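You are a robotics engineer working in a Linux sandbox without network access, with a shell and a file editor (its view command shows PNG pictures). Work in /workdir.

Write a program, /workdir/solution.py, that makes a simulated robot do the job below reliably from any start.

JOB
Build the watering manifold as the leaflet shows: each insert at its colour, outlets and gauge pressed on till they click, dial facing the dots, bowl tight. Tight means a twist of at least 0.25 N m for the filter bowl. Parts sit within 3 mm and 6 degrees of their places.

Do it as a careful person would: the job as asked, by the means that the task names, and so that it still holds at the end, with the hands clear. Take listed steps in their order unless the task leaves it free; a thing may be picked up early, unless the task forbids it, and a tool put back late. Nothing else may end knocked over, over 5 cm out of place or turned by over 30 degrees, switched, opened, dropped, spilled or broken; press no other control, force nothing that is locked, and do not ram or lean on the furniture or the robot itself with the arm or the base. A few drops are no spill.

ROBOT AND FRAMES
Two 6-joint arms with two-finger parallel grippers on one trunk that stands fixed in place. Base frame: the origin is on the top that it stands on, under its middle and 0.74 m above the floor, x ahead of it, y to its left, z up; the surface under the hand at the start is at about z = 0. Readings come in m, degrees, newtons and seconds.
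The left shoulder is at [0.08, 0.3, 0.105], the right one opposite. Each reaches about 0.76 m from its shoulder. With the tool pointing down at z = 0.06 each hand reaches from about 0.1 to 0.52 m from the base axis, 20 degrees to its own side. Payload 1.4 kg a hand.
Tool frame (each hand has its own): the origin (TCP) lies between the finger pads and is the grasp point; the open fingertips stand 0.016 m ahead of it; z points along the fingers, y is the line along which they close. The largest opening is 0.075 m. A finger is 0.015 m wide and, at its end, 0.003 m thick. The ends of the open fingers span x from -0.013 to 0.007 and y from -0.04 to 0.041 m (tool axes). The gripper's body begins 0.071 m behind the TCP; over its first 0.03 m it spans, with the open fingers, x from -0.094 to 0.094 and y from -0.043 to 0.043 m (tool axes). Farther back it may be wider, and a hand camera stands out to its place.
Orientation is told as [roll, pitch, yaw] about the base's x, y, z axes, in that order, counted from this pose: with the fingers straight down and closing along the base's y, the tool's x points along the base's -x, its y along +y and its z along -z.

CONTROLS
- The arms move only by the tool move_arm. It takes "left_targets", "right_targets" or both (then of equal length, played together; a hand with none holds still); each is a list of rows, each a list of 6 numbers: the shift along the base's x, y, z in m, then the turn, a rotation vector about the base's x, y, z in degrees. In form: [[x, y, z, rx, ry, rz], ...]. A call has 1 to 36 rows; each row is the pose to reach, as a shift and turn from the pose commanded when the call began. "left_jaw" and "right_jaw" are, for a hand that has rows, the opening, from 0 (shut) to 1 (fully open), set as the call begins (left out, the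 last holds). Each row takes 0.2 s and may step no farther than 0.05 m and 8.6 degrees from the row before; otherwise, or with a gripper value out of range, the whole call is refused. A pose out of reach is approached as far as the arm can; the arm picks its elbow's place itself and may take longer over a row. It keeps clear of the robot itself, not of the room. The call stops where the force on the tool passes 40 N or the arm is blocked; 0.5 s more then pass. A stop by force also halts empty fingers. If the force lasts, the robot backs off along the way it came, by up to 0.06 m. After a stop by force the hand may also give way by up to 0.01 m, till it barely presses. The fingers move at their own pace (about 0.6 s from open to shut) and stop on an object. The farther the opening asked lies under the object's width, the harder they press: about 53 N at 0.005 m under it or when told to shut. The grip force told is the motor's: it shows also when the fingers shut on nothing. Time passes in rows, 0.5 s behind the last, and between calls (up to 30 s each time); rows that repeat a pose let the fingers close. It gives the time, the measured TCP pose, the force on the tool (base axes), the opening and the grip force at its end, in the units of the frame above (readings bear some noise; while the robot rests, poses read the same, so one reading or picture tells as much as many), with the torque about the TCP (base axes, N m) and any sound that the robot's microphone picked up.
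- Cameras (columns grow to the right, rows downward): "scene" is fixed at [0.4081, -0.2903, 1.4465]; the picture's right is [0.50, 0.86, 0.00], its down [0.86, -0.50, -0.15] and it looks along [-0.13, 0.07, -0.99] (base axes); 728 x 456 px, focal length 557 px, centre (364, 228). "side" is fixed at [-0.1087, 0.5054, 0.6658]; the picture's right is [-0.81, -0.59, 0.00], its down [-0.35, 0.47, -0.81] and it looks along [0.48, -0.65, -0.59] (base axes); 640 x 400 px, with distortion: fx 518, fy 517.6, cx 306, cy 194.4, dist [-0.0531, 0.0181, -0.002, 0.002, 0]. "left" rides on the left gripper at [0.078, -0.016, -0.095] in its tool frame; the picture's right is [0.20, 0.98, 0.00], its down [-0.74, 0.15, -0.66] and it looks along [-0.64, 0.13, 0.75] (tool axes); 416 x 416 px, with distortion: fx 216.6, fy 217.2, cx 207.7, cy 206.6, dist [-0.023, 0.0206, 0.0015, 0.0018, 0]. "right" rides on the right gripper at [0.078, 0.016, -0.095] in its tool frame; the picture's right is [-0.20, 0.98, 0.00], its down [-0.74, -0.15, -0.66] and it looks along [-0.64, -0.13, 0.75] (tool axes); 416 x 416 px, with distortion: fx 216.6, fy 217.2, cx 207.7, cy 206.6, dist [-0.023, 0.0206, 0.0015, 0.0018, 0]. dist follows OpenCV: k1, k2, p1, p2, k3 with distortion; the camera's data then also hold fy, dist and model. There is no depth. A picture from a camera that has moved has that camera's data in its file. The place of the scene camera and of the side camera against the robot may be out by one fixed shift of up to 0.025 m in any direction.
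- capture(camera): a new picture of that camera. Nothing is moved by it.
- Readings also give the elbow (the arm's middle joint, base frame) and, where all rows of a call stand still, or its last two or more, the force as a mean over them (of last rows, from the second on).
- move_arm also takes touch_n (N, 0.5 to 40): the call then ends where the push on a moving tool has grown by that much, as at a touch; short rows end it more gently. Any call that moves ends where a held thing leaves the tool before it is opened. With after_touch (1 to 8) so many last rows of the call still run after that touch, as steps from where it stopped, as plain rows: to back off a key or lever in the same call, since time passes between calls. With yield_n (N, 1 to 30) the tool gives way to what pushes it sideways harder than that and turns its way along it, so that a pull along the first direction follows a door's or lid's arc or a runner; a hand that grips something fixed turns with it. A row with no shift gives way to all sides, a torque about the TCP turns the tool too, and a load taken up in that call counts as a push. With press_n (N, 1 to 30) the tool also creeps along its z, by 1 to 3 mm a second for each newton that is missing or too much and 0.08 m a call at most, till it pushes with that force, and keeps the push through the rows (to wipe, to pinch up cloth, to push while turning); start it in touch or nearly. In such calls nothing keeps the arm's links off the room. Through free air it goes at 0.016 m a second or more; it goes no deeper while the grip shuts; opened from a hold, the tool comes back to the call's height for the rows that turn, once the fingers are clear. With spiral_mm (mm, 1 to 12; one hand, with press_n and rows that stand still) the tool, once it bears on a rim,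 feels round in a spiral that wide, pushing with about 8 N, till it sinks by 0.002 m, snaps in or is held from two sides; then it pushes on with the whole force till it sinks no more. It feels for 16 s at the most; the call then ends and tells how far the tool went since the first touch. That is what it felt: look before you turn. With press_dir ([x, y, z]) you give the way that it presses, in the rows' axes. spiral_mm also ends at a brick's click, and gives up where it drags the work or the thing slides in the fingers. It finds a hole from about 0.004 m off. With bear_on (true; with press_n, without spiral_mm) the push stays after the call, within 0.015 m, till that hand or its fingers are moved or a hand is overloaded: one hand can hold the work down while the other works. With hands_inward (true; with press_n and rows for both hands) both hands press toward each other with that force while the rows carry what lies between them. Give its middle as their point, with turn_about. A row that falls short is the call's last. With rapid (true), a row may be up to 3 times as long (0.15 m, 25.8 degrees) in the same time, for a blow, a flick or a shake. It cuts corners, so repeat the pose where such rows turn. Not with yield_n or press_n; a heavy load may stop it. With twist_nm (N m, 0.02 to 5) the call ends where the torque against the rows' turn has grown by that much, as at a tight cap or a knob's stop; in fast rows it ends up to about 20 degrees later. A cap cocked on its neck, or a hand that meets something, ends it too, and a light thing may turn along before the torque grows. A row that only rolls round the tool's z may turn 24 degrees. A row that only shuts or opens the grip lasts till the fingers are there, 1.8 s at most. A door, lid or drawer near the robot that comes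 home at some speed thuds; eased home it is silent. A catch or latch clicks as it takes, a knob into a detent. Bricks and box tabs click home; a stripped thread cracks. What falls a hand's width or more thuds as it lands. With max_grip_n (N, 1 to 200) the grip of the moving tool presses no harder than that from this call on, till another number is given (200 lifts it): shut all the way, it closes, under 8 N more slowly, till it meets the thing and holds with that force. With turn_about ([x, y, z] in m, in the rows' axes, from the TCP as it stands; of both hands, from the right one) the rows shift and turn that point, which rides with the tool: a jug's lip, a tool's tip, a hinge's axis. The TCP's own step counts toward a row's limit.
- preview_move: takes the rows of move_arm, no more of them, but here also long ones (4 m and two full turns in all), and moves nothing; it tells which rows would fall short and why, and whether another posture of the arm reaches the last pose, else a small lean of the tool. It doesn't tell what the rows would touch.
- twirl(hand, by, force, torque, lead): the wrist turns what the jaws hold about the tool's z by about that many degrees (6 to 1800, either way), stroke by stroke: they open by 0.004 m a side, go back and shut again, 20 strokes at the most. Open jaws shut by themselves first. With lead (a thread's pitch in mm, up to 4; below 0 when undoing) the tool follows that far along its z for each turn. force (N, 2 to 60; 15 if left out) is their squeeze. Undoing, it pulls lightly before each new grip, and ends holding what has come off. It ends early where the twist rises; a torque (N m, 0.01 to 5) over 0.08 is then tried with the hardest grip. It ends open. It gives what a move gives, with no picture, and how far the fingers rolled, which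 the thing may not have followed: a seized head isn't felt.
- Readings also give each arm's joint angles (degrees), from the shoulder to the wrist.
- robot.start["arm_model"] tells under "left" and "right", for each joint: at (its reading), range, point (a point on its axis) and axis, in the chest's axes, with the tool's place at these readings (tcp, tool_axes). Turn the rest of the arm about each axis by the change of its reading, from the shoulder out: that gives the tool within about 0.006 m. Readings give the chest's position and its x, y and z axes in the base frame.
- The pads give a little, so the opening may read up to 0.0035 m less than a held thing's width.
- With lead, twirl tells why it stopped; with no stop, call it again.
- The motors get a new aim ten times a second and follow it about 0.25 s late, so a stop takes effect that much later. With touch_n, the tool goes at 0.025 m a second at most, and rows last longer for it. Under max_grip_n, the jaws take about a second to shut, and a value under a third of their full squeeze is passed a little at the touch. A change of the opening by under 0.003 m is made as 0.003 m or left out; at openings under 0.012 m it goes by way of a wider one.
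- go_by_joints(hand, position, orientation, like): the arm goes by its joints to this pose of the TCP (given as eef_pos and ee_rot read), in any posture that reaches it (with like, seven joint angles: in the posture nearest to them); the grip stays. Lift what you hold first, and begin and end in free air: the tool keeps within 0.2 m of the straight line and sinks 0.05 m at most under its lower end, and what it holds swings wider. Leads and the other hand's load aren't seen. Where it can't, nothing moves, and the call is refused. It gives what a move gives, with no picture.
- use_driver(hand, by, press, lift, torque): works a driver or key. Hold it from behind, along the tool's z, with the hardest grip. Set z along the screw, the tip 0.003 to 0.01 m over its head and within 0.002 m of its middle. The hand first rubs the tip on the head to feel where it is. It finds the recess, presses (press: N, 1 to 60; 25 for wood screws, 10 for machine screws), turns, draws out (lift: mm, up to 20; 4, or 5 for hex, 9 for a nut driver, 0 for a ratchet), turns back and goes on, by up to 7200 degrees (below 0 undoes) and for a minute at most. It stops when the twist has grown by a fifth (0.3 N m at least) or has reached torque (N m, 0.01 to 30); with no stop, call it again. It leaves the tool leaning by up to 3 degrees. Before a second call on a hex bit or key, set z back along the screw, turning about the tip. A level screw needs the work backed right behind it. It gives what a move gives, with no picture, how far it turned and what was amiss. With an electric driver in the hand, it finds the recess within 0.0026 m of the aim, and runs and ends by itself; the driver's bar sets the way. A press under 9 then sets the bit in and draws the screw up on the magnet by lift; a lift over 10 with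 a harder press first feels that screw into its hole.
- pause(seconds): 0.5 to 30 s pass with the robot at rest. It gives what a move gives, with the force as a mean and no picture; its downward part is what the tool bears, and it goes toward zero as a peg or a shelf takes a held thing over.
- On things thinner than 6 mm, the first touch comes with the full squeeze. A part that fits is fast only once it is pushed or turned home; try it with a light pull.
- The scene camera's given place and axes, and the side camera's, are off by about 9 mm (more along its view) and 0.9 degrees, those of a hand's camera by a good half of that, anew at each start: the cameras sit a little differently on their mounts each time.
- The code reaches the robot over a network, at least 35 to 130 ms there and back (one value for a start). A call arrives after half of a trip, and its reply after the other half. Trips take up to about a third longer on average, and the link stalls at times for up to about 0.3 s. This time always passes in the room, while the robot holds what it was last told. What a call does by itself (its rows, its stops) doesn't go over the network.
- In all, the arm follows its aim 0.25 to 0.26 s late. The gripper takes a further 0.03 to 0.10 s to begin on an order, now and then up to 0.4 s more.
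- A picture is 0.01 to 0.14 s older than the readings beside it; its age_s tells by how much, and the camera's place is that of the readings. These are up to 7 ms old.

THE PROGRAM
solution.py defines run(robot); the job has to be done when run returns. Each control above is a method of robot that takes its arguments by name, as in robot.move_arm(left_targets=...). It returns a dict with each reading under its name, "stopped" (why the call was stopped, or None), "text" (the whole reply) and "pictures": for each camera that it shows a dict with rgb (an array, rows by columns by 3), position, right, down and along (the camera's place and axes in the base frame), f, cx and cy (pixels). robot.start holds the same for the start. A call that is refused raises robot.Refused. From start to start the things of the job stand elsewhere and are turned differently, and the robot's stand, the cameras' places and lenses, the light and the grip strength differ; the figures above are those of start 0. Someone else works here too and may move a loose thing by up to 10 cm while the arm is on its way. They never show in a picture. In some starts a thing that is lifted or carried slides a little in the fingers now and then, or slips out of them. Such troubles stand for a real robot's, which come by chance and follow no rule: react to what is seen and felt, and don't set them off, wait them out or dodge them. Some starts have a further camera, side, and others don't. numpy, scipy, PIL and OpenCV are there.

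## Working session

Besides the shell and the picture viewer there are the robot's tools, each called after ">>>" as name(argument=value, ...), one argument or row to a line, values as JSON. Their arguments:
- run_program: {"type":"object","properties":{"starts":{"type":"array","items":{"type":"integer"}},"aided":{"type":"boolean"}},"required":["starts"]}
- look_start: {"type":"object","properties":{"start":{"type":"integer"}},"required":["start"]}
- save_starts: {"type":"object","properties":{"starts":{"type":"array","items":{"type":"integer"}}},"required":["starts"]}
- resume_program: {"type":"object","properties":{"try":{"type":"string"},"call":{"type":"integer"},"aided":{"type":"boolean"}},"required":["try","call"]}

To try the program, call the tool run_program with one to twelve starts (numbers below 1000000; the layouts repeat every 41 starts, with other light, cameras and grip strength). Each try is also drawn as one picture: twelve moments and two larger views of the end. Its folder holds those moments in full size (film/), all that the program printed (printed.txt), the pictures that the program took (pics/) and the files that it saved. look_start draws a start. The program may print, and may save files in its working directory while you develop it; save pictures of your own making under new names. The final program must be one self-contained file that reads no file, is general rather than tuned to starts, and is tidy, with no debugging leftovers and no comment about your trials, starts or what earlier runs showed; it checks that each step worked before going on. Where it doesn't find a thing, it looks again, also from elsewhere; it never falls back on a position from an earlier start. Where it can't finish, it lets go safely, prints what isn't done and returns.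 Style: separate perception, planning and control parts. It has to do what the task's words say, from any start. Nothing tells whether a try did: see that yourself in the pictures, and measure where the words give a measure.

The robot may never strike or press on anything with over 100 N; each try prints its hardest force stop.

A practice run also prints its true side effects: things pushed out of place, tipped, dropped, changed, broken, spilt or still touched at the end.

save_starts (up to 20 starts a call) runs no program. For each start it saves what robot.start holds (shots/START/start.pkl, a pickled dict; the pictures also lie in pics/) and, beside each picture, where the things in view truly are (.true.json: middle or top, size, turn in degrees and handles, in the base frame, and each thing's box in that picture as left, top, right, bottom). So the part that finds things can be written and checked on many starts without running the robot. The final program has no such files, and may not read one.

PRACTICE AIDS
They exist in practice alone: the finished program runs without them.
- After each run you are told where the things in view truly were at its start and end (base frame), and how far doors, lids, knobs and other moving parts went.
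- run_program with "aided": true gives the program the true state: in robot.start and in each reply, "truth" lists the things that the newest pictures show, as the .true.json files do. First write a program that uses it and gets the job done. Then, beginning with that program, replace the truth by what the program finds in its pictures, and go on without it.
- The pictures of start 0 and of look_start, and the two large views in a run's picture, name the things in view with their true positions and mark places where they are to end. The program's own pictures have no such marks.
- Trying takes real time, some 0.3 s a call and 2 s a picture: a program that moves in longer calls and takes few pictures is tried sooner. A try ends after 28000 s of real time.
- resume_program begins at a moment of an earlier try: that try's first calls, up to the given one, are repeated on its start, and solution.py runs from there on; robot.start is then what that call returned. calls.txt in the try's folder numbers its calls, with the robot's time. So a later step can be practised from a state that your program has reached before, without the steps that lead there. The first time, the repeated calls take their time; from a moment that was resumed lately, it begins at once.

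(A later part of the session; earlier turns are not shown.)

```bash
cd /workdir && cat src/d_planning.py
```

```text
# ======================================================================================
# Planning
# ======================================================================================

# ----- The room that the robot takes. -----

def lattice(low, high, spacing):
    """Points on the faces of a box."""
    lines = [np.linspace(a, b, int(np.ceil((b - a) / spacing)) + 1) for a, b in zip(low, high)]
    points = np.array(list(itertools.product(*lines)))
    return points[(np.isclose(points, low) | np.isclose(points, high)).any(1)]


@functools.lru_cache(maxsize=None)
def hand_points(side, narrowest, widest):
    """Points of the hand in the tool frame, for a range of openings, and a margin for each."""
    points = []
    for z in (16, 13, 9, 4, -2, -9, -17, -26, -38, -51, -64):
        back = max(-7 - (FINGER_TIP - z) * 88 / 67, -95)
        outer = widest / 2 + np.interp(-z, -FINGER_Z, FINGER_THICK)
        for x in np.linspace(back, 7, int((7 - back) / (4.5 + (FINGER_TIP - z) / 8)) + 2):
            points += [(x, sign * y, z) for sign in (-1, 1) for y in {narrowest / 2, widest / 2, outer}]
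    aside = 16 if side == "right" else -16
    camera = [(x, aside + y, z) for x, z in ((86, -86), (101, -108), (90, -125), (62, -102), (35, -115))
              for y in (-18, 0, 18)]
    points = np.vstack([points, lattice((-92, -45, -130), (4, 45, -71), 20), camera])
    return points, 1 + 6 * np.minimum((FINGER_TIP - points[:, 2]) / 90, 1)


def limb_points(links):
    """Centres of balls of LIMB_RADIUS that hold the forearm, the wrist and the motor that juts from it."""
    elbow, crank = links[2][:3, 3], place(links[2], (-60, 0, 60))
    wrist = place(links[3], [(0, 0, 74), (-40, 0, 74), (-80, 0, 62), (-80, 0, 86)])
    return np.vstack([elbow, np.linspace(crank, links[3][:3, 3], 4), wrist, place(links[5], (0, 0, 30))])


LIMB_RADIUS = 42.0


def to_segment(points, start, end):
    line = end - start
    return length(points - start - np.outer(np.clip((points - start) @ line / (line @ line), 0, 1), line))


def fixed_solids(board):
    """The walls, the arms' feet and the mast between them."""
    solids = [Solid(shift(*point), np.array([radius, radius, 45.0]), True)
              for point, radius in zip(MAST, (55, 40, 40, 40, 40, 40, 40, 90, 90))]
    solids += [Solid(board @ shift(*(WORK_AREA[1] + 130) * side), np.array([*(2000 - 1900 * side), 2000.0]))
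               for side in np.eye(2)]
    for x, y, _ in ARM_BASE.values():
        solids += [Solid(shift(x, y, 10), np.array([42.0, 105, 12])),
                   Solid(shift(x, y, 80), np.array([66.0, 66, 80]), True)]
    return solids


def arm_solids(side, joints):
    links = link_poses(side, joints)
    balls = np.vstack([np.linspace(links[1][:3, 3], links[2][:3, 3], 4), limb_points(links)])
    return [Solid(shift(*ball), np.full(3, LIMB_RADIUS + 12), True) for ball in balls] + [
        Solid(links[-1] @ shift(-44, 0, -57), np.array([62.0, 70, 83])),
        Solid(links[-1] @ shift(60, 0, -105), np.array([55.0, 45, 35]))]


def clearances(arm, room, joints, hand):
    """Height of the hand over the bench, and the gaps of hand and arm to the room and to itself."""
    links = arm.calibration.foot @ link_poses(arm.side, joints + arm.calibration.error(joints))
    local, margins = hand
    points, limbs = place(links[-1], local), limb_points(links)
    own = min(to_segment(points, links[1][:3, 3], links[2][:3, 3]).min(), to_segment(points, *limbs[[1, 4]]).min())
    gaps = np.r_[room.gaps(points, margins), room.gaps(limbs, LIMB_RADIUS), own - LIMB_RADIUS]
    return min((points[:, 2] - margins).min(), limbs[:, 2].min() - LIMB_RADIUS), gaps


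# ----- Routes through free air. -----

def raised(arm, joints, hand, height):
    """Joints that hold the hand's lowest point at the height, straight up if the arm can."""
    tool = arm.calibration.tool(joints)
    if place(tool, hand[0])[:, 2].min() >= height:
        return joints
    outward = unit((tool[:3, 3] - ARM_BASE[arm.side]) * (1, 1, 0))
    for tilt, back in sorted(itertools.product(range(0, 61, 5), range(0, 151, 25)), key=lambda way: way[0] + way[1] / 2):
        pose = nudged(tool, np.r_[-back * outward, tilt * np.cross(outward, UP)])
        option = arm.joints_for(shift(z=height - place(pose, hand[0])[:, 2].min()) @ pose)
        if joint_margin(option) > 1:
            return option
    return joints


def is_free(arm, room, path, hand, wanted):
    """Whether the path keeps the wanted gap, or near its ends the gap that it has there."""
    steps = [path[0]]
    for start, end in zip(path, path[1:]):
        count = int(np.abs((end - start) * (1, 1, 1, 0.6, 0.5, 0.3)).max() / 2.5) + 1
        steps += list(np.linspace(start, end, count + 1)[1:])
    run = np.r_[0, np.cumsum(np.abs(np.diff(steps, axis=0)).max(1))]

    def least(joints):
        height, gaps = clearances(arm, room, joints, hand)
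        return min(height, gaps.min())

    needed = np.minimum(wanted, np.minimum(least(steps[0]) + run / 2, least(steps[-1]) + (run[-1] - run) / 2) - 3)
    order = np.random.default_rng(0).permutation(len(steps))
    return all(least(steps[k]) >= needed[k] for k in order)


def plan_route(arm, room, goal, hand, cruise=95.0):
    """Joint waypoints from where the arm is to the goal: up, across and down. None if there is none."""
    start, random = arm.joints, np.random.default_rng(0)
    for wanted in (18, 8):
        for height in cruise + np.array([0, 35, 70, 120, 180]):
            first, last = raised(arm, start, hand, height), raised(arm, goal, hand, height)
            path = [start, first, raised(arm, (first + last) / 2, hand, height), last, goal]
            if is_free(arm, room, path, hand, wanted):
                return path[1:]
        for scatter in np.linspace(5, 40, 120):
            first, last = (raised(arm, end, hand, random.uniform(0, cruise + 60)) for end in (start, goal))
            middle = np.clip((first + last) / 2 + random.normal(size=6) * scatter, JOINT_LOW + 3, JOINT_HIGH - 3)
            path = [start, first, raised(arm, middle, hand, cruise), last, goal]
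            if is_free(arm, room, path, hand, wanted):
                return path[1:]
    return None


# ----- Places to look from and to wait at. -----

def stretch(joints):
    """A cost for an elbow that is nearly straight, where the arm sways and is hard to steer."""
    return np.maximum(48 - joints[..., 2], 0) / 8


def aimed(arm, point, tools, distances):
    """Joints that put the point into the open part of the picture, and the lines of sight."""
    mount = arm.calibration.mount
    sights = tools[:, :3, :3] @ mount[:3, :3] @ unit(np.array([0.03, -0.36, 1]))
    tools[:, :3, 3] = point - sights * distances[:, None] - tools[:, :3, :3] @ mount[:3, 3]
    return arm.joints_for(tools), sights


def viewpoints(arm, room, point, hand, distances=(170, 210, 260, 330), slant=0.0, avoid=None, axis=None):
    """Joint angles that show the point at about the slant from above, the handiest first.

    They keep away from the eye that is to be avoided, and look along the axis if one is given.
    """
    radial = heading(point - ARM_BASE[arm.side])
    options = np.array(list(itertools.product(distances, range(-105, 106, 15), range(-65, 36, 10), (-25, 0, 25))))
    tools = np.array([hand_pose(point, radial + yaw, pitch) @ turn(0, roll) for _, yaw, pitch, roll in options])
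    joints, sights = aimed(arm, point, tools, options[:, 0])
    cost = (options[:, 0] / 50 + np.abs(np.arccos(-sights[:, 2]) / RAD - slant) / 12
            + length((joints - arm.joints) / 120) + np.abs(options[:, 3]) / 50 + stretch(joints))
    if avoid is not None:
        cost += 6 * np.exp(-length(sights - unit(point - avoid)) ** 2 / 0.25)
    if axis is not None:
        cost += 25 * np.maximum(0.6 - np.abs(sights @ axis), 0)
    reachable = np.flatnonzero(joint_margin(joints) > 3)
    for k in reachable[np.argsort(cost[reachable])]:
        height, gaps = clearances(arm, room, joints[k], hand)
        ray = point - np.outer(np.arange(55, options[k, 0], 8), sights[k])
        if height > 45 and gaps.min() > 20 and room.gaps(ray).min() > 6:
            yield joints[k]


def calibration_views(arm, room, board, hand, seed, count=9):
    """Postures that show the board and differ much from one another, in the order of a short tour."""
    random = np.random.default_rng(seed)
    points = place(board, random.uniform((-240, -10, 30), (80, -10, 30), (4000, 3)))
    tools = np.array([hand_pose(point, heading(point - ARM_BASE[arm.side]) + random.uniform(-100, 100),
                                random.uniform(-55, 35)) @ turn(0, random.uniform(-30, 30)) for point in points])
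    distances = np.linspace(170, 420, len(points))
    joints, sights = aimed(arm, points, tools, distances)
    options = []
    for k in np.flatnonzero((joint_margin(joints) > 5) & (stretch(joints) < 1) & (sights[:, 2] < -0.55)):
        if distances[k] > 300 and len(options) > 150:
            break
        height, gaps = clearances(arm, room, joints[k], hand)
        if height > 85 and gaps.min() > 20:
            options.append(joints[k])
    if not options:
        return []
    options, weights = np.array(options), np.array([1.5, 1, 1, 1, 1.5, 0.6])
    plainest = np.argmin(np.abs(options[:, 4:]).sum(1) + np.abs(options[:, 1:4].sum(1) - 165))
    chosen = [options[plainest]]
    while len(chosen) < count:
        chosen.append(options[np.min([length((options - other) * weights) for other in chosen], axis=0).argmax()])
    tour = [chosen.pop(0)]
    while chosen:
        tour.append(chosen.pop(np.argmin(length(np.array(chosen) - tour[-1]))))
    return tour


def bench_grid(world, spacing, nearest, farthest):
    """Points of the work area at such a distance from an arm's foot."""
    grid = np.dstack(np.meshgrid(np.arange(70.0, 720, spacing), np.arange(-760.0, 500, spacing), 0)).reshape(-1, 3)
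    reach = np.min([length((grid - base)[:, :2]) for base in ARM_BASE.values()], axis=0)
    local = place(inverse(world.board), grid)[:, :2]
    inside = ((local > WORK_AREA[0] + 80) & (local < WORK_AREA[1] - 80)).all(1)
    return grid[inside & (reach > nearest) & (reach < farthest)]


def search_points(world, start):
    """Where to look for a lost part, from the start outward."""
    large = Room([solid for thing in world.things if thing.kind in ("board", "leaflet", "case") for solid in thing.solids])
    points = [point for point in bench_grid(world, 150, 60, 640) + 15 * UP if large.gaps(point[None]).min() > -20]
    return sorted([start, *points], key=lambda point: length(point - start))


def folded(swing):
    return np.array([swing, -35.0, 105, 80, 0, 0])


# ----- Where the parts go. -----

@dataclass(eq=False)
class Seat:
    """A part's place on the board, told by the height of its foot."""
    kind: str
    name: str
    x: float
    clear: float            # just over its place
    entered: float          # as deep as it goes without force, or as the hand takes it
    home: float
    tilt: float = 90.0      # the most that the hand may be tilted on it
    lead_in: float = 1.5    # how far under the clear height a peg has to be in line
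    fast: bool = False      # whether the part needs no more pushing or turning

    def pose(self, board, height=None):
        return board @ shift(self.x, 0, self.home if height is None else height)

    def holds(self, board, pose):
        """Whether a part at this pose stands in the seat, though perhaps not all the way down."""
        miss = gap(self.pose(board), pose)
        return (length(miss[:2]) < 3 and miss[2] < self.clear - self.home - 1.5 and lean(pose) < 8
                and (self.kind != "gauge" or abs(miss[5]) < 4))

    def has_cocked(self, board, part):
        """Whether the part is a ring that is part of the way down the neck."""
        return part.kind == "ring" and length(place(inverse(self.pose(board)), part.middle)[:2]) < 6 and part.middle[2] < NECK_TOP + 1

    def is_filled(self, board, pose):
        return self.holds(board, pose) and -3 < pose[2, 3] - self.home < 2.1 and lean(pose) < 5


def leaflet_steps():
    """The seats that each step of the leaflet fills."""
    ports = list(zip(COLOURS, PORT_X))
    return [[Seat(colour, f"{colour} insert", x, PORT_TOP, 52, 43) for colour, x in ports],
            [Seat("outlet", f"outlet at the {colour} dot", x, 71, 43, 42) for colour, x in ports],
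            [Seat("ring", "seal ring", HEAD_X, NECK_TOP, 58, 42, fast=True)],
            [Seat("screen", "filter screen", HEAD_X, NECK_TOP, 43, 42, lead_in=-0.8, fast=True)],
            [Seat("bowl", "filter bowl", HEAD_X, 115, 57, 48, tilt=26)],
            [Seat("gauge", "gauge", GAUGE_X, GAUGE_PORT_TOP, 47, 44)]]


def over_seat(seat, board, hold, mount, spin, height):
    """The tool's pose for a part at this height over its seat.

    A peg comes to its hole along the camera's line of sight, since a picture tells well what
    is in line, but not so well how far off it is.
    """
    tool = seat.pose(board, height) @ turn(2, spin) @ inverse(hold)
    if seat.kind in PEGS:
        sight = tool[:3, :3] @ (hold - mount)[:3, 3]
        slope = sight[:2] / max(-sight[2], length(sight[:2]))
        tool[:2, 3] -= slope * np.clip(height - seat.clear, -seat.lead_in, 4)
    return tool


def stroke_ends(arm, room, hand, tool_at, now):
    """The spins between which the hand can turn freely, to either side of the present one."""
    ends = []
    for step in (6, -6):
        spin = now
        while abs(spin - now) < 260:
            joints = arm.joints_for(tool_at(spin + step))
            if joint_margin(joints) < 3 or clearances(arm, room, joints, hand)[1].min() < 3:
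                break
            spin += step
        ends.append(spin)
    return ends


@dataclass(eq=False)
class Station:
    """A way for a part to rest. Any of the poses will do; the hand comes and goes from rise mm above."""
    poses: np.ndarray
    rise: float = 25.0
    cost: float = 0.0
    seat: Seat = None       # if the part is to be entered there


def spins(kind, pose):
    """The poses that look the same as this one."""
    return np.array([pose @ turn(2, angle) for angle in ([0] if kind == "gauge" else range(0, 360, 15))])


def free_spots(world, room, count=7):
    """Points of the bench with bare room around them, spread over where the arms reach well."""
    grid = bench_grid(world, 20, 170, 450)
    free = np.array([room.gaps(point[None] + 10 * UP, enough=110).min() for point in grid])
    view = world.overview
    cluttered = cv2.blur((~view.bare() * view.fresh).astype(np.float32), (25, 25))
    keep = (free > 62) & (sample(cluttered, view.project(grid)) < 0.05)
    grid, merit, spots = grid[keep], free[keep] - 0.05 * length(grid[keep] - world.board[:3, 3]), []
    while len(grid) and len(spots) < count:
        spots.append(grid[merit.argmax()])
        far = length(grid - spots[-1]) > 105
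        grid, merit = grid[far], merit[far]
    return spots


def resting_stations(kind, spots, lying_too):
    """Where a part can be put down in order to take it again in another way."""
    stations = []
    for x, y, _ in spots:
        if kind != "gauge":
            stations.append(Station(spins(kind, flat(x, y, 0)), cost=1.5))
        if lying_too and kind not in ("ring", "screen"):
            stations += [Station(spins(kind, lying(kind, x, y, yaw, 0, flip)), cost=2.0)
                         for yaw in range(0, 360, 30) for flip in range(1 + (kind == "gauge"))]
    return stations


def seat_stations(seat, board):
    """The seat as the end of a part's way and, for the gauge, as a stand in which it faces some other way."""
    depth = seat.entered if seat.kind == "ring" else seat.home
    stands = [Station(spins(seat.kind, seat.pose(board, depth) @ turn(2, yaw)), seat.clear - depth + 8, 2.0 * (yaw > 0), seat)
              for yaw in range(0, 360 if seat.kind == "gauge" else 1, 20)]
    return stands[0], stands[1:]


# ----- Grasps, and chains of them that bring a part to its place. -----

@dataclass(eq=False)
class Grasp:
    """hold is the part's pose in the tool frame."""
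    hold: np.ndarray
    width: float
    opening: float
    cost: float = 0.0

    @property
    def tilt(self):
        """Of the hand against the part's axis; positive if that raises the camera."""
        return np.arctan2(self.hold[0, 2], -self.hold[2, 2]) / RAD


TIP, PAD, HALFWAY, DEEP, DEEPEST = (1, 12.5), (-1, 10), (-1, 4), (-5, 0), (-9, -14)
ACROSS = (-70, -90, -110, 70, 90, 110)
TILTS = (0, -12, -24, -34, -42, -50, -58, 12, 24, 34, 40, 46, 54, *ACROSS, -122, -132, -141, 124)


def by_the_ends(tall, pad):
    return [(tall, shift(z=tall / 2) @ turn(0, way), pad, (0, 5, 10), 2) for way in (90, -90)]


# For each part: the width that is gripped, where on the part that is, which spot of the pads goes there,
# the hand's tilts, and a cost. The ring is soft, so it is taken by its wall. The costly grips get parts out
# of corners and from afar.
GRIPS = {
    **dict.fromkeys(COLOURS, [(17, shift(z=z), pad, TILTS, cost) for z, pad, cost in ((20, PAD, 0), (21, TIP, 0.1), (24, TIP, 0.2))]
                    + by_the_ends(28, PAD)),
    "outlet": [(30, shift(z=z), pad, TILTS, cost)
               for z, pad, cost in ((26, PAD, 0), (30, PAD, 0.1), (22, DEEP, 0.2), (28, TIP, 0.3))]
              + [(30, shift(z=12), TIP, (-90, -110, -132, -141), 1)] + by_the_ends(54, HALFWAY),
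    "ring": [(8.5, shift(0, y, 3), (0, FINGER_TIP), [0], 0) for y in (-23.7, 23.7)],
    "screen": [(24, shift(z=z), PAD, TILTS, cost) for z, cost in ((56, 0), (42, 0.1))],
    "bowl": [(49, shift(z=z), pad, TILTS, cost) for z, pad, cost in ((52, PAD, 0), (50, DEEP, 0.1), (45, DEEPEST, 0.2))]
            + [(49, shift(z=z), TIP, TILTS[13:], 1) for z in (28, 56)],
    "gauge": [(20, flat(0, 0, spin, 45), PAD, TILTS, 0) for spin in (0, 180)]
             + [(44, flat(0, 0, spin, 45), pad, TILTS, cost) for spin in (90, -90) for pad, cost in ((PAD, 0.3), (TIP, 0.4))]
             + [(44, shift(z=45) @ turn(1, skew) @ turn(2, spin), TIP, ACROSS, 1)
                for skew in (-50, -25, 25, 50) for spin in (90, -90)]
             + [(14, flat(0, 0, spin, 16), TIP, (90, 110), 1.5) for spin in (90, -90)],
}


@functools.lru_cache(maxsize=None)
def grasps_for(kind):
    grasps = []
    for width, spot, (x, z), tilts, cost in GRIPS[kind]:
        for tilt, (slack, extra) in itertools.product(tilts, ((13, 0), (7, 0.8))):
            tool = spot @ DOWN @ turn(1, tilt) @ shift(-x, 0, -z)
            grasps.append(Grasp(inverse(tool), width, width + slack, cost + extra))
    return grasps


def between_fingers(hold, meant):
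    """Where closing fingers put a part that lay a little off the hold that was meant."""
    middle = place(inverse(meant), (0, 0, 10))
    return nudged(meant, gap(meant, hold, middle) * (1, 0, 1, 0, 1, 0), (0, 0, 10))


@dataclass
class Transfer:
    """One pick and one put, each as the pose of the tool, and the cost of the chain that it begins."""
    arm: object
    grasp: Grasp
    pick: np.ndarray
    put: np.ndarray
    station: Station
    is_last: bool
    cost: float


def posture_costs(arm, station, grasps):
    """For each grasp and pose of a station: the tool's pose, the joints and how awkward they are."""
    tools = station.poses[None] @ np.array([inverse(grasp.hold) for grasp in grasps])[:, None]
    joints = arm.joints_for(tools)
    margin = np.minimum(joint_margin(joints), joint_margin(arm.joints_for(shift(z=station.rise) @ tools)))
    cost = 1.5 * np.exp(-margin / 4) + np.abs(joints[..., 5]) / 400 + 3 * np.abs(tools[..., 2, 1]) + stretch(joints)
    if station.seat is not None:
        tilts = np.array([[grasp.tilt] for grasp in grasps])
        cost = cost + np.abs(tilts) / 60 + np.maximum(-tilts - 20, 0) / 25
        cost = np.where(np.abs(tilts) > station.seat.tilt, np.inf, cost)
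    possible = (margin > 1.5) & (tools[..., 2, 2] < -0.4) & (np.abs(tools[..., 2, 1]) < 0.5)
    return tools, joints, np.where(possible, cost, np.inf)


def plan_transfer(kind, stations, arms, rooms, give=0.0, held=None, regrasp=False):
    """The first transfer of the best chain from the first station to the last, or None.

    The chain is chosen by the cost of its postures; its clearances are then checked, and it
    is chosen anew until all its links have been checked. The hand may overlap things by give.
    If the part is held already, held is the arm and the grasp that the chain begins with; it
    may then fall the last few mm onto the bench. With regrasp, that grasp goes to no seat.
    """
    grasps = grasps_for(kind) + ([held[1]] if held else [])
    holds = list(itertools.product(range(len(arms)), range(len(grasps))))
    postures = [[posture_costs(arm, station, grasps) for arm in arms] for station in stations]
    costs = np.array([np.concatenate([cost.min(1) for _, _, cost in row]) for row in postures])
    hold_costs = np.array([2 + arms[a].reluctance + grasps[g].cost for a, g in holds])
    rest_costs = np.array([station.cost for station in stations])
    checked = {}
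    if held:
        first = holds.index((arms.index(held[0]), len(grasps) - 1))
        costs[0] = np.inf
        costs[0, first], checked[0, first] = 0, None
        costs[[regrasp and station.seat is not None for station in stations], first] = np.inf

    def check(node, hold):
        a, g = holds[hold]
        tools, joints, cost = (table[g] for table in postures[node][a])
        hand = hand_points(arms[a].side, grasps[g].width, grasps[g].opening)
        costs[node, hold], checked[node, hold] = np.inf, None
        for k in np.argsort(cost):
            if cost[k] >= costs[node, hold] - 0.1:
                break
            height, gaps = clearances(arms[a], rooms[a], joints[k], hand)
            total = cost[k] + np.exp(-gaps / 4).sum() + max(-height, 0) / 4
            if height > (-0.3 - give / 3 if g < len(grasps_for(kind)) else -8) and gaps.min() > -give and total < costs[node, hold]:
                costs[node, hold], checked[node, hold] = total, tools[k]

    while True:
        to_go = np.r_[np.full(len(stations) - 1, np.inf), 0]
        for _ in range(4):
            putting = costs + (to_go + rest_costs)[:, None]
            putting[0] = np.inf
            picking = costs + hold_costs + putting.min(0)
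            to_go[:-1] = picking.min(1)[:-1]
        if np.isinf(to_go[0]):
            return None
        node, links = 0, []
        while node != len(stations) - 1 and len(links) < 10:
            hold = picking[node].argmin()
            links += [(node, hold), (putting[:, hold].argmin(), hold)]
            node = links[-1][0]
        unchecked = [link for link in links if link not in checked]
        if not unchecked:
            a, g = holds[links[0][1]]
            transfer = Transfer(arms[a], grasps[g], checked[links[0]], checked[links[1]], stations[links[1][0]],
                                len(links) == 2, to_go[0])
            transfer.chain = [(arms[holds[h][0]].side[0], round(grasps[holds[h][1]].tilt), round(lean(stations[n].poses[0]))) for n, h in links[1::2]]  #DBG
            return transfer
        for link in set(unchecked):
            check(*link)


def room_for(arm, arms, world, without=None):
    """What an arm has to keep clear of, with the other arm where it waits."""
    others = [solid for other in arms if other is not arm for solid in arm_solids(other.side, other.waiting)]
    return Room(fixed_solids(world.board) + others + world.solids(without))


def plan_part(part, seat, arms, world, held=None, regrasp=False):
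    """The next transfer on a part's way to its seat: straight there if that is handy, else by way of the bench."""
    rooms = [room_for(arm, arms, world, part) for arm in arms]
    first = Station(spins(part.kind, part.pose))
    last, stands = seat_stations(seat, world.board)
    best = plan_transfer(part.kind, [first, last], arms, rooms, 0, held, regrasp)
    if best is not None and best.cost < 8:
        return best
    spots = free_spots(world, rooms[0])
    for lying_too, give, enough in ((False, 0, 12), (True, 0, np.inf), (True, 2, np.inf), (True, 4, np.inf)):
        stations = [first, *resting_stations(part.kind, spots, lying_too), *stands, last]
        best = plan_transfer(part.kind, stations, arms, rooms, give, held, regrasp)
        if best is not None and best.cost < enough:
            break
    return best


def plan_put_down(part, arms, world, held):
    """A transfer that lays the held part on a free spot of the bench, or None."""
    rooms = [room_for(arm, arms, world, part) for arm in arms]
    spots = free_spots(world, rooms[0])
    lowered = shift(*-part.middle[:2], -part.points[:, 2].min()) @ part.pose
    as_held = [Station(np.array([flat(x, y, yaw) @ lowered for yaw in range(0, 360, 30)])) for x, y, _ in spots]
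    for station in resting_stations(part.kind, spots, True) + as_held:
        transfer = plan_transfer(part.kind, [Station(spins(part.kind, part.pose)), station], arms, rooms, 2, held)
        if transfer is not None:
            return transfer
    return None


def roomier(room, hand, tool, least):
    """A level shift of at least so many mm, and little more, that gives the hand more room."""
    points = place(tool, hand[0])
    steps = np.vstack([circle(least + extra, count=16) for extra in (0, 1, 2)])
    return shift(*min(steps, key=lambda step: np.exp(-room.gaps(points + step, hand[1]) / 2).sum() + 0.1 * length(step)))


def first_free(arm, room, hand, options):
    """The first of the options, each a run of tool poses, that the arm can go through. None if there is none."""
    def is_clear(joints):
        height, gaps = clearances(arm, room, joints, hand)
        return height > 0 and gaps.min() > 3

    for tools in options:
        path = arm.joints_for(np.array(tools))
        if joint_margin(path).min() > 2 and stretch(path).max() < 3 and all(map(is_clear, path)):
            return tools
    return None


def plan_rake(arm, room, part):
    """Tool poses that lay the shut fingers, turned on their side, over a far part and draw it in."""
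    outward = unit((part.middle - ARM_BASE[arm.side]) * (1, 1, 0))
    tip = np.r_[part.middle[:2], max(part.points[:, 2].max() - 10, 8)]
    options = []
    for beyond, pitch, roll in itertools.product((40, 32, 24, 16, 10), (-56, -62, -68), (90, -90)):
        tool = hand_pose(tip + beyond * outward, heading(outward), pitch) @ turn(2, roll) @ shift(z=-FINGER_TIP)
        options.append([shift(z=30) @ tool, tool, shift(*-(2 * beyond + 15) * outward) @ tool])
    return first_free(arm, room, hand_points(arm.side, 0, 0), options)


def plan_tamp(arm, room, seat, board, ring):
    """Tool poses that bring the fingertips down beside the neck, one of them onto the ring's high side."""
    hand, centre = hand_points(arm.side, TAMP_OPENING, TAMP_OPENING), seat.pose(board)[:3, 3]
    yaws = [heading(ring.pose[:, 2]) + side + skew for skew in (0, 20, -20, 40, -40, 60, -60) for side in (90, -90)]
    return first_free(arm, room, hand, ([hand_pose(centre + (FINGER_TIP + z) * UP, yaw, pitch) for z in (35, 26, 8)]
                                        for yaw in yaws for pitch in (0, -20)))


TAMP_OPENING = 46
```

```bash
cd /workdir && cat src/a_geometry.py src/b_models.py src/e_control.py
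```

```text
"""Builds the watering manifold as its leaflet shows.

The order is the leaflet's: inserts, outlets, seal ring, filter screen, bowl, gauge.
The file has these parts: geometry, models, perception, planning, control and the job.
Lengths are in mm and angles in degrees; a pose is a 4 x 4 matrix. The world frame is the
robot's base frame with the bench top at z = 0.
"""
import contextlib
import copy
import functools
import itertools
from dataclasses import dataclass, field, replace

import cv2
import numpy as np
from scipy.optimize import least_squares, linear_sum_assignment
from scipy.spatial.transform import Rotation

cv2.setNumThreads(1)

# ======================================================================================
# Geometry
# ======================================================================================

UP = np.array([0.0, 0.0, 1.0])
RAD = np.pi / 180


def shift(x=0.0, y=0.0, z=0.0):
    pose = np.eye(4)
    pose[:3, 3] = x, y, z
    return pose


def turn(axis, angle):
    """Pose turned about the x (0), y (1) or z (2) axis."""
    i, j = (axis + 1) % 3, (axis + 2) % 3
    pose = np.eye(4)
    pose[i, i] = pose[j, j] = np.cos(angle * RAD)
    pose[j, i] = np.sin(angle * RAD)
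    pose[i, j] = -pose[j, i]
    return pose


def flat(x, y, yaw, z=0.0):
    return shift(x, y, z) @ turn(2, yaw)


def inverse(pose):
    out = np.eye(4)
    out[:3, :3] = pose[:3, :3].T
    out[:3, 3] = -out[:3, :3] @ pose[:3, 3]
    return out


def place(pose, points):
    return np.asarray(points, float) @ pose[:3, :3].T + pose[:3, 3]


def nudged(pose, step, about=None):
    """The pose after a shift and a rotation vector in world axes, turning about a point."""
    about = pose[:3, 3] if about is None else about
    rotation = cv2.Rodrigues(np.asarray(step[3:], float) * RAD)[0]
    out = np.eye(4)
    out[:3, :3] = rotation @ pose[:3, :3]
    out[:3, 3] = rotation @ (pose[:3, 3] - about) + about + step[:3]
    return out


def gap(start, end, local=(0, 0, 0)):
    """Shift of a point that rides with the pose, and rotation vector, from start to end."""
    rotation = Rotation.from_matrix(end[:3, :3] @ start[:3, :3].T).as_rotvec(degrees=True)
    return np.r_[place(end, local) - place(start, local), rotation]


def length(vector):
    return np.linalg.norm(vector, axis=-1)


def unit(vector):
    return vector / (length(vector)[..., None] + 1e-12)


def heading(vector):
    return np.arctan2(vector[1], vector[0]) / RAD


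def lean(pose):
    """Angle between the pose's z axis and the vertical."""
    return np.arccos(np.clip(pose[2, 2], -1, 1)) / RAD


def wrap(angle):
    return (angle + 180) % 360 - 180


def circle(radius, z=0.0, count=32, x=0.0, y=0.0):
    angles = (np.arange(count) + 0.5) * 2 * np.pi / count
    return np.c_[x + radius * np.cos(angles), y + radius * np.sin(angles), np.full(count, float(z))]


def corners(low, high):
    return np.array(list(itertools.product(*zip(low, high))), float)


def along(points, spacing):
    """Points spread evenly along a polyline, and the line's direction at each."""
    points = np.asarray(points, float)
    spots, directions = [], []
        count = max(1, round(length(b - a) / spacing))
        spots.append(a + np.outer((np.arange(count) + 0.5) / count, b - a))
        directions.append(np.tile(unit(b - a), (count, 1)))
    return np.vstack(spots), np.vstack(directions)


# ----- The arm. Joints: swing, three pitches, side bend, roll about the tool's z. -----

DOWN = np.diag([-1.0, 1.0, -1.0, 1.0])
ARM_BASE = {"left": np.array([60.0, 300.0, 105.0]), "right": np.array([60.0, -300.0, 105.0])}
JOINT_AXIS = (2, 1, 1, 1, 0, 2)
JOINT_AT = ((0, 0, 0), (20, 0, 0), (0, 0, 264), (-60, 0, 245), (0, 0, 74), (0, 0, 0))
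TCP_AT = np.array([44.0, 0.0, 166.3])
JOINT_LOW = np.array([-148.0, -88, 2, -88, -88, -118])
JOINT_HIGH = np.array([148.0, 118, 175, 88, 88, 118])


def hand_pose(point, yaw, pitch=0.0):
    """Fingers down, turned by yaw; a positive pitch raises the hand's camera."""
    return flat(point[0], point[1], yaw, point[2]) @ DOWN @ turn(1, pitch)


def link_poses(side, joints):
    """Poses of the six links and, last, of the tool."""
    pose, poses = shift(*ARM_BASE[side]), []
    for axis, at, angle in zip(JOINT_AXIS, JOINT_AT, joints):
        step = turn(axis, angle)
        step[:3, 3] = at
        pose = pose @ step
        poses.append(pose)
    return poses + [pose @ shift(*TCP_AT)]


def forward(side, joints):
    return link_poses(side, joints)[-1]


def solve_joints(side, tool):
    """Joint angles for one tool pose or a stack of them, with the elbow up; NaN where it is too far."""
    wrist = tool[..., :3, 3] - tool[..., :3, :3] @ TCP_AT - ARM_BASE[side]
    swing = np.arctan2(wrist[..., 1], wrist[..., 0])
    across = np.cos(swing)[..., None] * tool[..., 1, :3] - np.sin(swing)[..., None] * tool[..., 0, :3]
    outward = np.cos(swing) * tool[..., 0, 2] + np.sin(swing) * tool[..., 1, 2]
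    pitch = np.arctan2(outward, tool[..., 2, 2]) % (2 * np.pi)
    bend, roll = -np.arcsin(np.clip(across[..., 2], -1, 1)), np.arctan2(across[..., 0], across[..., 1])
    upper, fore, hand = JOINT_AT[2][2], length(JOINT_AT[3]), JOINT_AT[4][2]
    out = length(wrist[..., :2]) - JOINT_AT[1][0] - hand * np.sin(pitch)
    high = wrist[..., 2] - hand * np.cos(pitch)
    cosine = (out ** 2 + high ** 2 - upper ** 2 - fore ** 2) / (2 * upper * fore)
    fold = np.arccos(np.where(np.abs(cosine) <= 1, cosine, np.nan))
    shoulder = np.arctan2(out, high) - np.arctan2(fore * np.sin(fold), upper + fore * cosine)
    elbow = fold + np.arctan2(-JOINT_AT[3][0], JOINT_AT[3][2])
    return np.stack([swing, shoulder, elbow, pitch - shoulder - elbow, bend, roll], -1) / RAD


def joint_margin(joints):
    """Degrees left to the nearest joint's end; negative where there is no such posture."""
    return np.nan_to_num(np.minimum(joints - JOINT_LOW, JOINT_HIGH - joints).min(-1), nan=-90)


# ======================================================================================
# Models: what the things look like and how much room they take
# ======================================================================================

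@dataclass
class Piece:
    """A convex piece of one material. A face has a normal and shows only from that side."""
    material: str
    points: np.ndarray
    level: float
    normal: np.ndarray = None


@dataclass
class Solid:
    """A box, or an upright cylinder, for keeping clear of."""
    pose: np.ndarray
    half: np.ndarray
    is_round: bool = False


class Room:
    """The solids that an arm has to keep clear of."""

    def __init__(self, solids):
        poses = np.array([solid.pose for solid in solids])
        self.axes, self.centres = poses[:, :3, :3], poses[:, :3, 3]
        self.half = np.array([solid.half for solid in solids], float)
        self.is_round = np.array([solid.is_round for solid in solids])
        self.extent = (np.abs(self.axes) @ self.half[..., None])[..., 0]

    def gaps(self, points, margins=0.0, enough=25.0):
        """The least gap between the points and each solid that is near them."""
        low, high = ((points.T - margins).min(1) - enough, (points.T + margins).max(1) + enough)
        near = ((self.centres + self.extent > low) & (self.centres - self.extent < high)).all(1)
        local = np.abs((points - self.centres[near, None]) @ self.axes[near])
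        is_round = self.is_round[near]
        local[is_round, :, 0] = np.hypot(local[is_round, :, 0], local[is_round, :, 1])
        local[is_round, :, 1] = -1e3
        beyond = local - self.half[near, None]
        distance = length(np.maximum(beyond, 0)) + np.minimum(beyond.max(2), 0)
        return np.r_[(distance - margins).min(1), enough]


@dataclass
class Shape:
    """Pieces stacked along z, with the foot at z = 0."""
    pieces: list = field(default_factory=list)
    solids: list = field(default_factory=list)

    def drum(self, material, radius, low, high, bevel=0.0, x=0.0):
        rings = [(radius, low + bevel), (radius, high - bevel)]
        rings += [(radius - bevel, low), (radius - bevel, high)] if bevel else []
        points = np.vstack([circle(r, z, x=x) for r, z in rings])
        self.pieces.append(Piece(material, points, (low + high) / 2))
        half = np.array([radius, radius, (high - low) / 2])
        self.solids.append(Solid(shift(x, 0, (low + high) / 2), half, True))
        return self

    def block(self, material, low, high):
        low, high = np.array(low, float), np.array(high, float)
        self.pieces.append(Piece(material, corners(low, high), (low[2] + high[2]) / 2))
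        self.solids.append(Solid(shift(*(low + high) / 2), (high - low) / 2))
        return self

    def face(self, material, points, normal=UP):
        """Paints a flat patch on the piece that was added last."""
        self.pieces.append(Piece(material, points, self.pieces[-1].level, np.array(normal, float)))
        return self

    def points(self):
        return np.vstack([piece.points for piece in self.pieces])

    def middle(self):
        return (self.points.min(0) + self.points.max(0)) / 2


# ----- The manifold. Its frame lies on the bench under the middle port; x runs from the
# filter head along the ports, and the dots are on the -y side. -----

COLOURS = ("blue", "yellow", "red", "white", "green")
PORT_X = (-100.0, -50.0, 0.0, 50.0, 100.0)
GAUGE_X, HEAD_X = -155.0, -220.2
BOARD_LOW, BOARD_HIGH = (-299.7, -61.7, 0.0), (148.8, 44.6, 12.0)
DOT_Y, DOT_RADIUS = -33.85, 8.93
BODY_HALF, BODY_TOP, HEAD_RADIUS = 18.56, 42.0, 29.6
PORT_TOP, GAUGE_PORT_TOP, NECK_TOP = 55.0, 57.0, 59.5


def board_shape():
    top = BOARD_HIGH[2]
    shape = Shape().block("wood", BOARD_LOW, BOARD_HIGH)
    for colour, x in zip(COLOURS, PORT_X):
        shape.face(colour, circle(DOT_RADIUS, top, x=x, y=DOT_Y))
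    shape.block("dark", (-254, -BODY_HALF, top), (120, BODY_HALF, BODY_TOP))
    shape.drum("dark", HEAD_RADIUS, top, BODY_TOP, x=HEAD_X)
    shape.block("brass", (-282, -10, 16), (-254, 10, 37))
    shape.drum("dark", 18.5, BODY_TOP, NECK_TOP, x=HEAD_X)
    shape.drum("brass", 11, BODY_TOP, GAUGE_PORT_TOP, x=GAUGE_X)
    for x in PORT_X:
        shape.drum("dark", 10.5, BODY_TOP, PORT_TOP, x=x)
    return shape


def insert_shape(colour):
    return Shape().drum(colour, 5.2, 0, 12.2, 1.1).drum(colour, 8.5, 12.2, 28, 0.7)


def gauge_shape():
    """The dial faces -y."""
    shape = Shape().drum("brass", 4.8, 0, 13.3, 0.8).block("brass", (-7, -7, 13.3), (7, 7, 24))
    dial = shift(z=45) @ turn(0, 90)
    shape.pieces.append(Piece("case", place(dial, Shape().drum("case", 21.8, -10, 10, 1.2).points), 45))
    shape.solids.append(Solid(dial, np.array([22.0, 22, 10]), True))
    shape.face("white", place(dial, circle(19.8, 10.4)), (0, -1, 0))
    return shape.face("back", place(dial, circle(21.4, -9.5)), (0, 1, 0))


def leaflet_shape():
    """A sheet that leans back from its lower edge, which runs along x."""
    sheet = turn(0, LEAFLET_SLOPE)
    points = place(sheet, corners((-LEAFLET_HALF, 0, 0), (LEAFLET_HALF, LEAFLET_TALL, 0)))
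    solid = Solid(sheet @ shift(0, LEAFLET_TALL / 2, -40), np.array([LEAFLET_HALF, LEAFLET_TALL / 2, 40]))
    return Shape([Piece("white", points, 0)], [solid])


def case_shape():
    shape = Shape().block("paint", (-172, -77, 0), (172, 77, 115))
    shape.solids.append(Solid(shift(z=130), np.array([60.0, 10, 15])))
    return shape


LEAFLET_HALF, LEAFLET_TALL, LEAFLET_SLOPE = 210.0, 300.0, 60.0
BOARD = board_shape()
SHAPES = {
    "board": BOARD,
    **{colour: insert_shape(colour) for colour in COLOURS},
    "outlet": Shape().drum("glass", 14.75, 0, 34.4, 1.5).drum("dark", 14.9, 34.4, 36.2, 0.5)
                     .drum("dark", 3.2, 36.2, 54, 0.8),
    "ring": Shape().drum("red", 28, 0, 6).face("hollow", circle(20, 6)),
    "screen": Shape().drum("orange", 12, 0, 21).drum("mesh", 11.7, 21, 50).drum("orange", 12, 50, 70),
    "bowl": Shape().drum("blue", 25.5, 0, 18.5).drum("blue", 24.5, 18.5, 69.5).drum("blue", 23, 64, 77, 2.8),
    "gauge": gauge_shape(),
    "rest": Shape().drum("wood", 23, 0, 8).face("wood", circle(16, 11)),
    "strip": Shape().block("wood", (-110, -20, 0), (110, 20, 18)),
    "holder": Shape().block("wood", (-25, -25, 0), (25, 25, 22)),
    "case": case_shape(),
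    "leaflet": leaflet_shape(),
    "hose": Shape().drum("dark", 107, 0, 63).face("hollow", circle(80, 32)),
}

STRIP_FLOOR, HOLDER_FLOOR, RING_REST = 6.0, 9.0, 8.0
MAST = np.linspace((0, 0, 0), (-125, 0, 640), 9)
WORK_AREA = np.array([(-620.0, -340), (520, 440)])      # in the board's frame; walls may stand past its high ends
LARGE = ("leaflet", "case", "hose")
PEGS = (*COLOURS, "screen", "gauge")        # parts that go into a hole
PARTS = {**dict.fromkeys(COLOURS, 1), "outlet": 5, "ring": 1, "screen": 1, "bowl": 1, "gauge": 1}


@dataclass(eq=False)
class Thing:
    kind: str
    pose: np.ndarray
    sunk: bool = False          # its stem is in a hole
    mounted: bool = False
    grain: float = 1.0          # size of a pixel on it when it was last seen
    share: float = 0.0          # of its edges that were found then
    rivals: tuple = ()          # all readings that the picture allowed then

    @property
    def shape(self):
        """What can be seen of it."""
        return Shape(SHAPES[self.kind].pieces[1:], SHAPES[self.kind].solids) if self.sunk else SHAPES[self.kind]

    @property
    def middle(self):
        return place(self.pose, SHAPES[self.kind].middle)

    @property
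    def points(self):
        return place(self.pose, SHAPES[self.kind].points)

    @property
    def solids(self):
        return [Solid(self.pose @ solid.pose, solid.half, solid.is_round) for solid in self.shape.solids]


def lying(kind, x, y, yaw, z=0.0, flip=False):
    """A part on its side, with its middle over (x, y) and its top end toward yaw; a gauge dial up, or flipped."""
    shape = SHAPES[kind]
    rise = shape.points[:, 1].max()
    return flat(x, y, yaw, z + rise) @ turn(1, 90) @ turn(2, 90 if flip else -90) @ shift(z=-shape.middle[2])


# ----- A finger, in the tool frame; its thickness counts outward from the pad. -----

FINGER_TIP, FINGER_FRONT = 16.0, 5.0
FINGER_Z = np.array([16, 14, 10, 0, -10, -20, -30, -40, -47, -62])
FINGER_THICK = np.array([2.6, 3.0, 3.7, 5.49, 7.21, 11.22, 15.44, 19.62, 22.5, 23.0])
FINGER_BACK = np.array([-4.0, -6.4, -11.1, -21.88, -30.59, -39.42, -48.21, -57.0, -75.0, -94.0])
FULL_OPENING = 75.0


def pad_recess(z):
    return -0.54 + 0.06 * (FINGER_TIP - z)


def finger_points(sign, opening, rows):
    """Corners of the stretch of one finger between the given rows of its profile."""
    z, back, thick = FINGER_Z[rows], FINGER_BACK[rows], FINGER_THICK[rows]
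    points = np.vstack([np.c_[x + 0 * z, y, z] for x in (FINGER_FRONT, back) for y in (pad_recess(z), thick)])
    points[:, 1] = sign * (points[:, 1] + opening / 2)
    return points


# ======================================================================================
# Control
# ======================================================================================

PLAY = np.array([0.4, 0.5, 0.5, 0.25, 0.3, 0.3])    # how far each joint trails its command
STIFFNESS = np.array([80.0, 80, 80, 10, 10, 10])    # of each joint, N m per radian
BACKLASH = 0.16                                     # of the swing joint, unseen by its reading
STALL = 3.0                                         # how far the tool stays behind once it is held up
ROW_SHIFT, ROW_TURN, CALL_ROWS = 42.0, 7.5, 36


def told_tool(reply, side):
    pose = shift(*np.array(reply[f"{side}_eef_pos"]) * 1000)
    pose[:3, :3] = Rotation.from_euler("xyz", reply[f"{side}_ee_rot"], degrees=True).as_matrix()
    return pose @ DOWN


class Setback(Exception):
    """A step went wrong, but may be tried again."""


class Unseen(Setback):
    """No camera can be brought to show a place."""


class Arm:
    """One arm with its hand and camera. Poses are true ones, by way of the calibration."""

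    def __init__(self, robot, side):
        self.robot, self.side = robot, side
        self.read, self.slack = None, 0.0
        self.note(robot.start)
        self.aim = self.read        # the joint angles that are commanded
        self.adrift = False         # whether the aim is known only roughly
        picture = robot.start["pictures"][side]
        self.calibration = Calibration(side, inverse(told_tool(robot.start, side)) @ told_camera(picture))
        mount = find_camera_mount([picture], self.calibration.mount, self.opening)
        if mount is not None:
            self.calibration.set_mount(mount)
        self.waiting = self.joints
        self.clicks = 0
        self.reluctance = 0.0       # added to the cost of each transfer that this arm makes

    def note(self, reply):
        read = solve_joints(self.side, told_tool(reply, self.side))
        if np.isnan(read).any():
            swing, shoulder, _, elbow, wrist, bend, roll = reply[f"{self.side}_joint angles"]
            sign = 1 if self.side == "right" else -1
            read = np.array([sign * swing, shoulder, elbow, wrist, sign * (bend - 90), sign * roll])
        if self.read is not None:
            self.slack = np.clip(self.slack - (read[0] - self.read[0]), -BACKLASH, BACKLASH)
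        self.read = read
        self.reply = reply  #DBG
        self.opening = reply[f"{self.side}_opening"] * 1000
        self.twist = reply[f"{self.side}_ft_torque"][2]
        self.force = np.array(reply[f"{self.side}_contact_force"])  #DBG
        return reply

    @property
    def joints(self):
        return self.read + (self.slack, 0, 0, 0, 0, 0)

    @property
    def tool(self):
        return self.calibration.tool(self.joints)

    def joints_for(self, tool):
        return self.calibration.readings_for(tool)

    def effects(self, point):
        """For each joint: how a degree of it shifts a point of the tool and turns the tool."""
        tool = self.tool
        return np.array([gap(tool, self.calibration.tool(self.joints + 0.1 * step), point) * 10 for step in np.eye(6)])

    def send(self, rows, jaw=None, **options):
        """Plays rows of shifts (mm) and turns, counted from the commanded pose."""
        arguments = {f"{self.side}_targets": (np.array(rows, float) * (0.001, 0.001, 0.001, 1, 1, 1)).tolist()}
        if jaw is not None:
            arguments[f"{self.side}_jaw"] = float(np.clip(jaw / FULL_OPENING, 0, 1))
        lead = self.aim - self.read
        try:
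            reply = self.note(self.robot.move_arm(**arguments, **options))
        except self.robot.Refused as refusal:
            raise Setback(f"a move was refused: {refusal}") from refusal
        self.clicks += any(sound in str(reply.get("heard")) for sound in ("snap", "click"))
        if reply["stopped"]:
            self.aim, self.adrift = self.read, False
            raise Setback(f"the {self.side} arm was {reply['stopped']}")
        if any("out of reach" in key for key in reply):
            self.aim, self.adrift = self.read + lead, True
            raise Setback(f"the {self.side} arm fell short")

    def play(self, aims, **options):
        """Commands the joints through the aims."""
        aims = np.clip(aims, JOINT_LOW - 1, JOINT_HIGH + 1)
        poses = [forward(self.side, aim) for aim in self.paced([self.aim, *aims])]
        while len(poses) > 1:
            self.send([gap(poses[0], pose) for pose in poses[1:CALL_ROWS + 1]], **options)
            poses = poses[CALL_ROWS:]
        self.aim = aims[-1]

    def follow(self, path, **options):
        """Runs the joints through the path, leading each by its play."""
        trend = np.tanh(np.diff([self.joints, *path], axis=0) / 0.15)
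        self.play(path + PLAY * trend, **options)
        self.aim = self.aim + np.clip(0.3 * np.abs(trend[-1]) * (self.joints - path[-1]), -0.2, 0.2)

    def paced(self, aims):
        """The aims, with as many in between as the limits of a row ask for."""
        paced = [aims[0]]
        for start, end in zip(aims, aims[1:]):
            for count in itertools.count(1):
                steps = np.linspace(start, end, count + 1)
                poses = [forward(self.side, step) for step in steps]
                gaps = np.array([gap(a, b) for a, b in zip(poses, poses[1:])])
                if length(gaps[:, :3]).max() < ROW_SHIFT and length(gaps[:, 3:]).max() < ROW_TURN:
                    break
            paced += list(steps[1:])
        return paced

    def line(self, goal, step=15.0, **options):
        """Moves the tool straight to the goal."""
        start = self.tool
        way = gap(start, goal)
        count = int(max(length(way[:3]) / step, length(way[3:]) / 6)) + 1
        path = [self.joints_for(nudged(start, way * k / count)) for k in range(1, count + 1)]
        if joint_margin(np.array(path)).min() < -2:
            raise Setback(f"the {self.side} arm doesn't reach that far")
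        self.follow(path, **options)

    def settle(self, goal, within=0.7, point=(0, 0, 0), tries=6):
        """Corrects the pose until a point of the tool is within so many mm of its goal."""
        weights = np.array([1, 1, 0.4, 0.7, 0.7, 0.4])
        for _ in range(tries):
            tool = self.tool
            miss = gap(tool, goal, point) * weights
            if length(miss) < within:
                break
            effect = self.effects(point) * weights
            self.follow([self.joints + np.linalg.solve(effect @ effect.T + 0.2 * np.eye(6), effect @ miss)])

    def grip(self, opening, force=200):
        self.send([np.zeros(6)], opening, max_grip_n=force)

    def bending(self, point):
        """How far each joint gives for each newton that a point of the tool bears straight down."""
        return -self.effects(point)[:, 2] / 1000 / RAD / STIFFNESS / RAD

    def push(self, force, point):
        """Bears straight down on a point of the tool, leading each joint by what it gives."""
        bent = force * self.bending(point)
        aim = self.read + bent + PLAY * np.tanh(bent * RAD * STIFFNESS / 0.1)
        self.play(np.linspace(self.aim, aim, 4)[1:])

    def descend(self, tools):
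        """Lowers the tool through the poses, two at a time, till it stays behind them since it bears on something."""
        for k in range(0, len(tools), 2):
            self.follow([self.joints_for(tool) for tool in tools[k:k + 2]])
            if self.tool[2, 3] - tools[k:k + 2][-1][2, 3] > STALL:
                break

    def relax(self):
        """Stops bearing on what the hand touches."""
        self.play([self.read])

    def come_to_rest(self):
        for _ in range(8):
            before = self.tool
            self.note(self.robot.pause(seconds=0.5))
            if length(gap(before, self.tool)) < 0.5:
                break

    def find_aim(self):
        """In free air the arm comes to rest where it is commanded."""
        if self.adrift:
            self.come_to_rest()
            self.aim, self.adrift = self.read, False

    def look(self):
        self.come_to_rest()
        picture = self.robot.capture(camera=self.side)["pictures"][self.side]
        view = View(picture, self.tool @ self.calibration.mount)
        view.picture = picture  #DBG
        hide_gripper(view, self.tool, self.opening)
        return view
```

```bash
cd /workdir && sed -n 196,237p src/f_job.py
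```

```text
                    view, again = self.sight_part(arm, seen, slant=45, avoid=view.eye, axis=seen.pose[:3, 1])
                    seen = again or seen
        if seen is None:
            self.world.doubt(part)
            self.astray = part.middle
            raise Setback("it isn't where it was seen")
        return seen

    def check_load(self):
        """Measures how the part sits in the hand; gives the rest of the picture."""
        load = self.load
        arm, view = load.arm, load.arm.look()
        if not load.is_gripped:
            raise Setback("it has slipped")
        fit = sight_load(view, load.kind, arm.tool, load.anchor)
        hold = inverse(arm.tool) @ fit.pose
        slide = gap(load.anchor, hold, SHAPES[load.kind].middle)
        trace("load", slide, fit.support, fit.share, arm.opening)  #DBG
        shot(view, [Thing(load.kind, fit.pose)], "load")  #DBG
        if fit.share > 0.35:
            load.grasp.hold = hold
            if length(slide * (1, 1, 1, 0.5, 0.5, 0.5)) > 4:
                load.anchor = hold
        return view.without(load.part.points)

    def sight_seat(self, view, seat, board):
        """The board as a picture near the seat shows it."""
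        fit = sight_board(view, board, self.world.mounted(), place(board, (seat.x, 0, 50)), 2.5)
        trace("sight", fit and (fit.support, fit.share, gap(board, fit.pose, (seat.x, 0, 50))))  #DBG
        return fit.pose if fit else board

    def views_of(self, arm, part):
        """Pictures of a part in its seat that are slanted enough to tell its height, as many as are asked for."""
        view = arm.look()
        sight = view.eye - part.middle
        if part.kind != "gauge" and length(sight) < 200 and unit(sight)[2] < np.cos(22 * RAD):
            yield view
        for _ in range(2):
            view = self.look_at(arm, part.middle, slant=50, avoid=view.eye, axis=self.world.board[:3, 1])
            yield view

    def verify(self, arm, seat, part=None):
```

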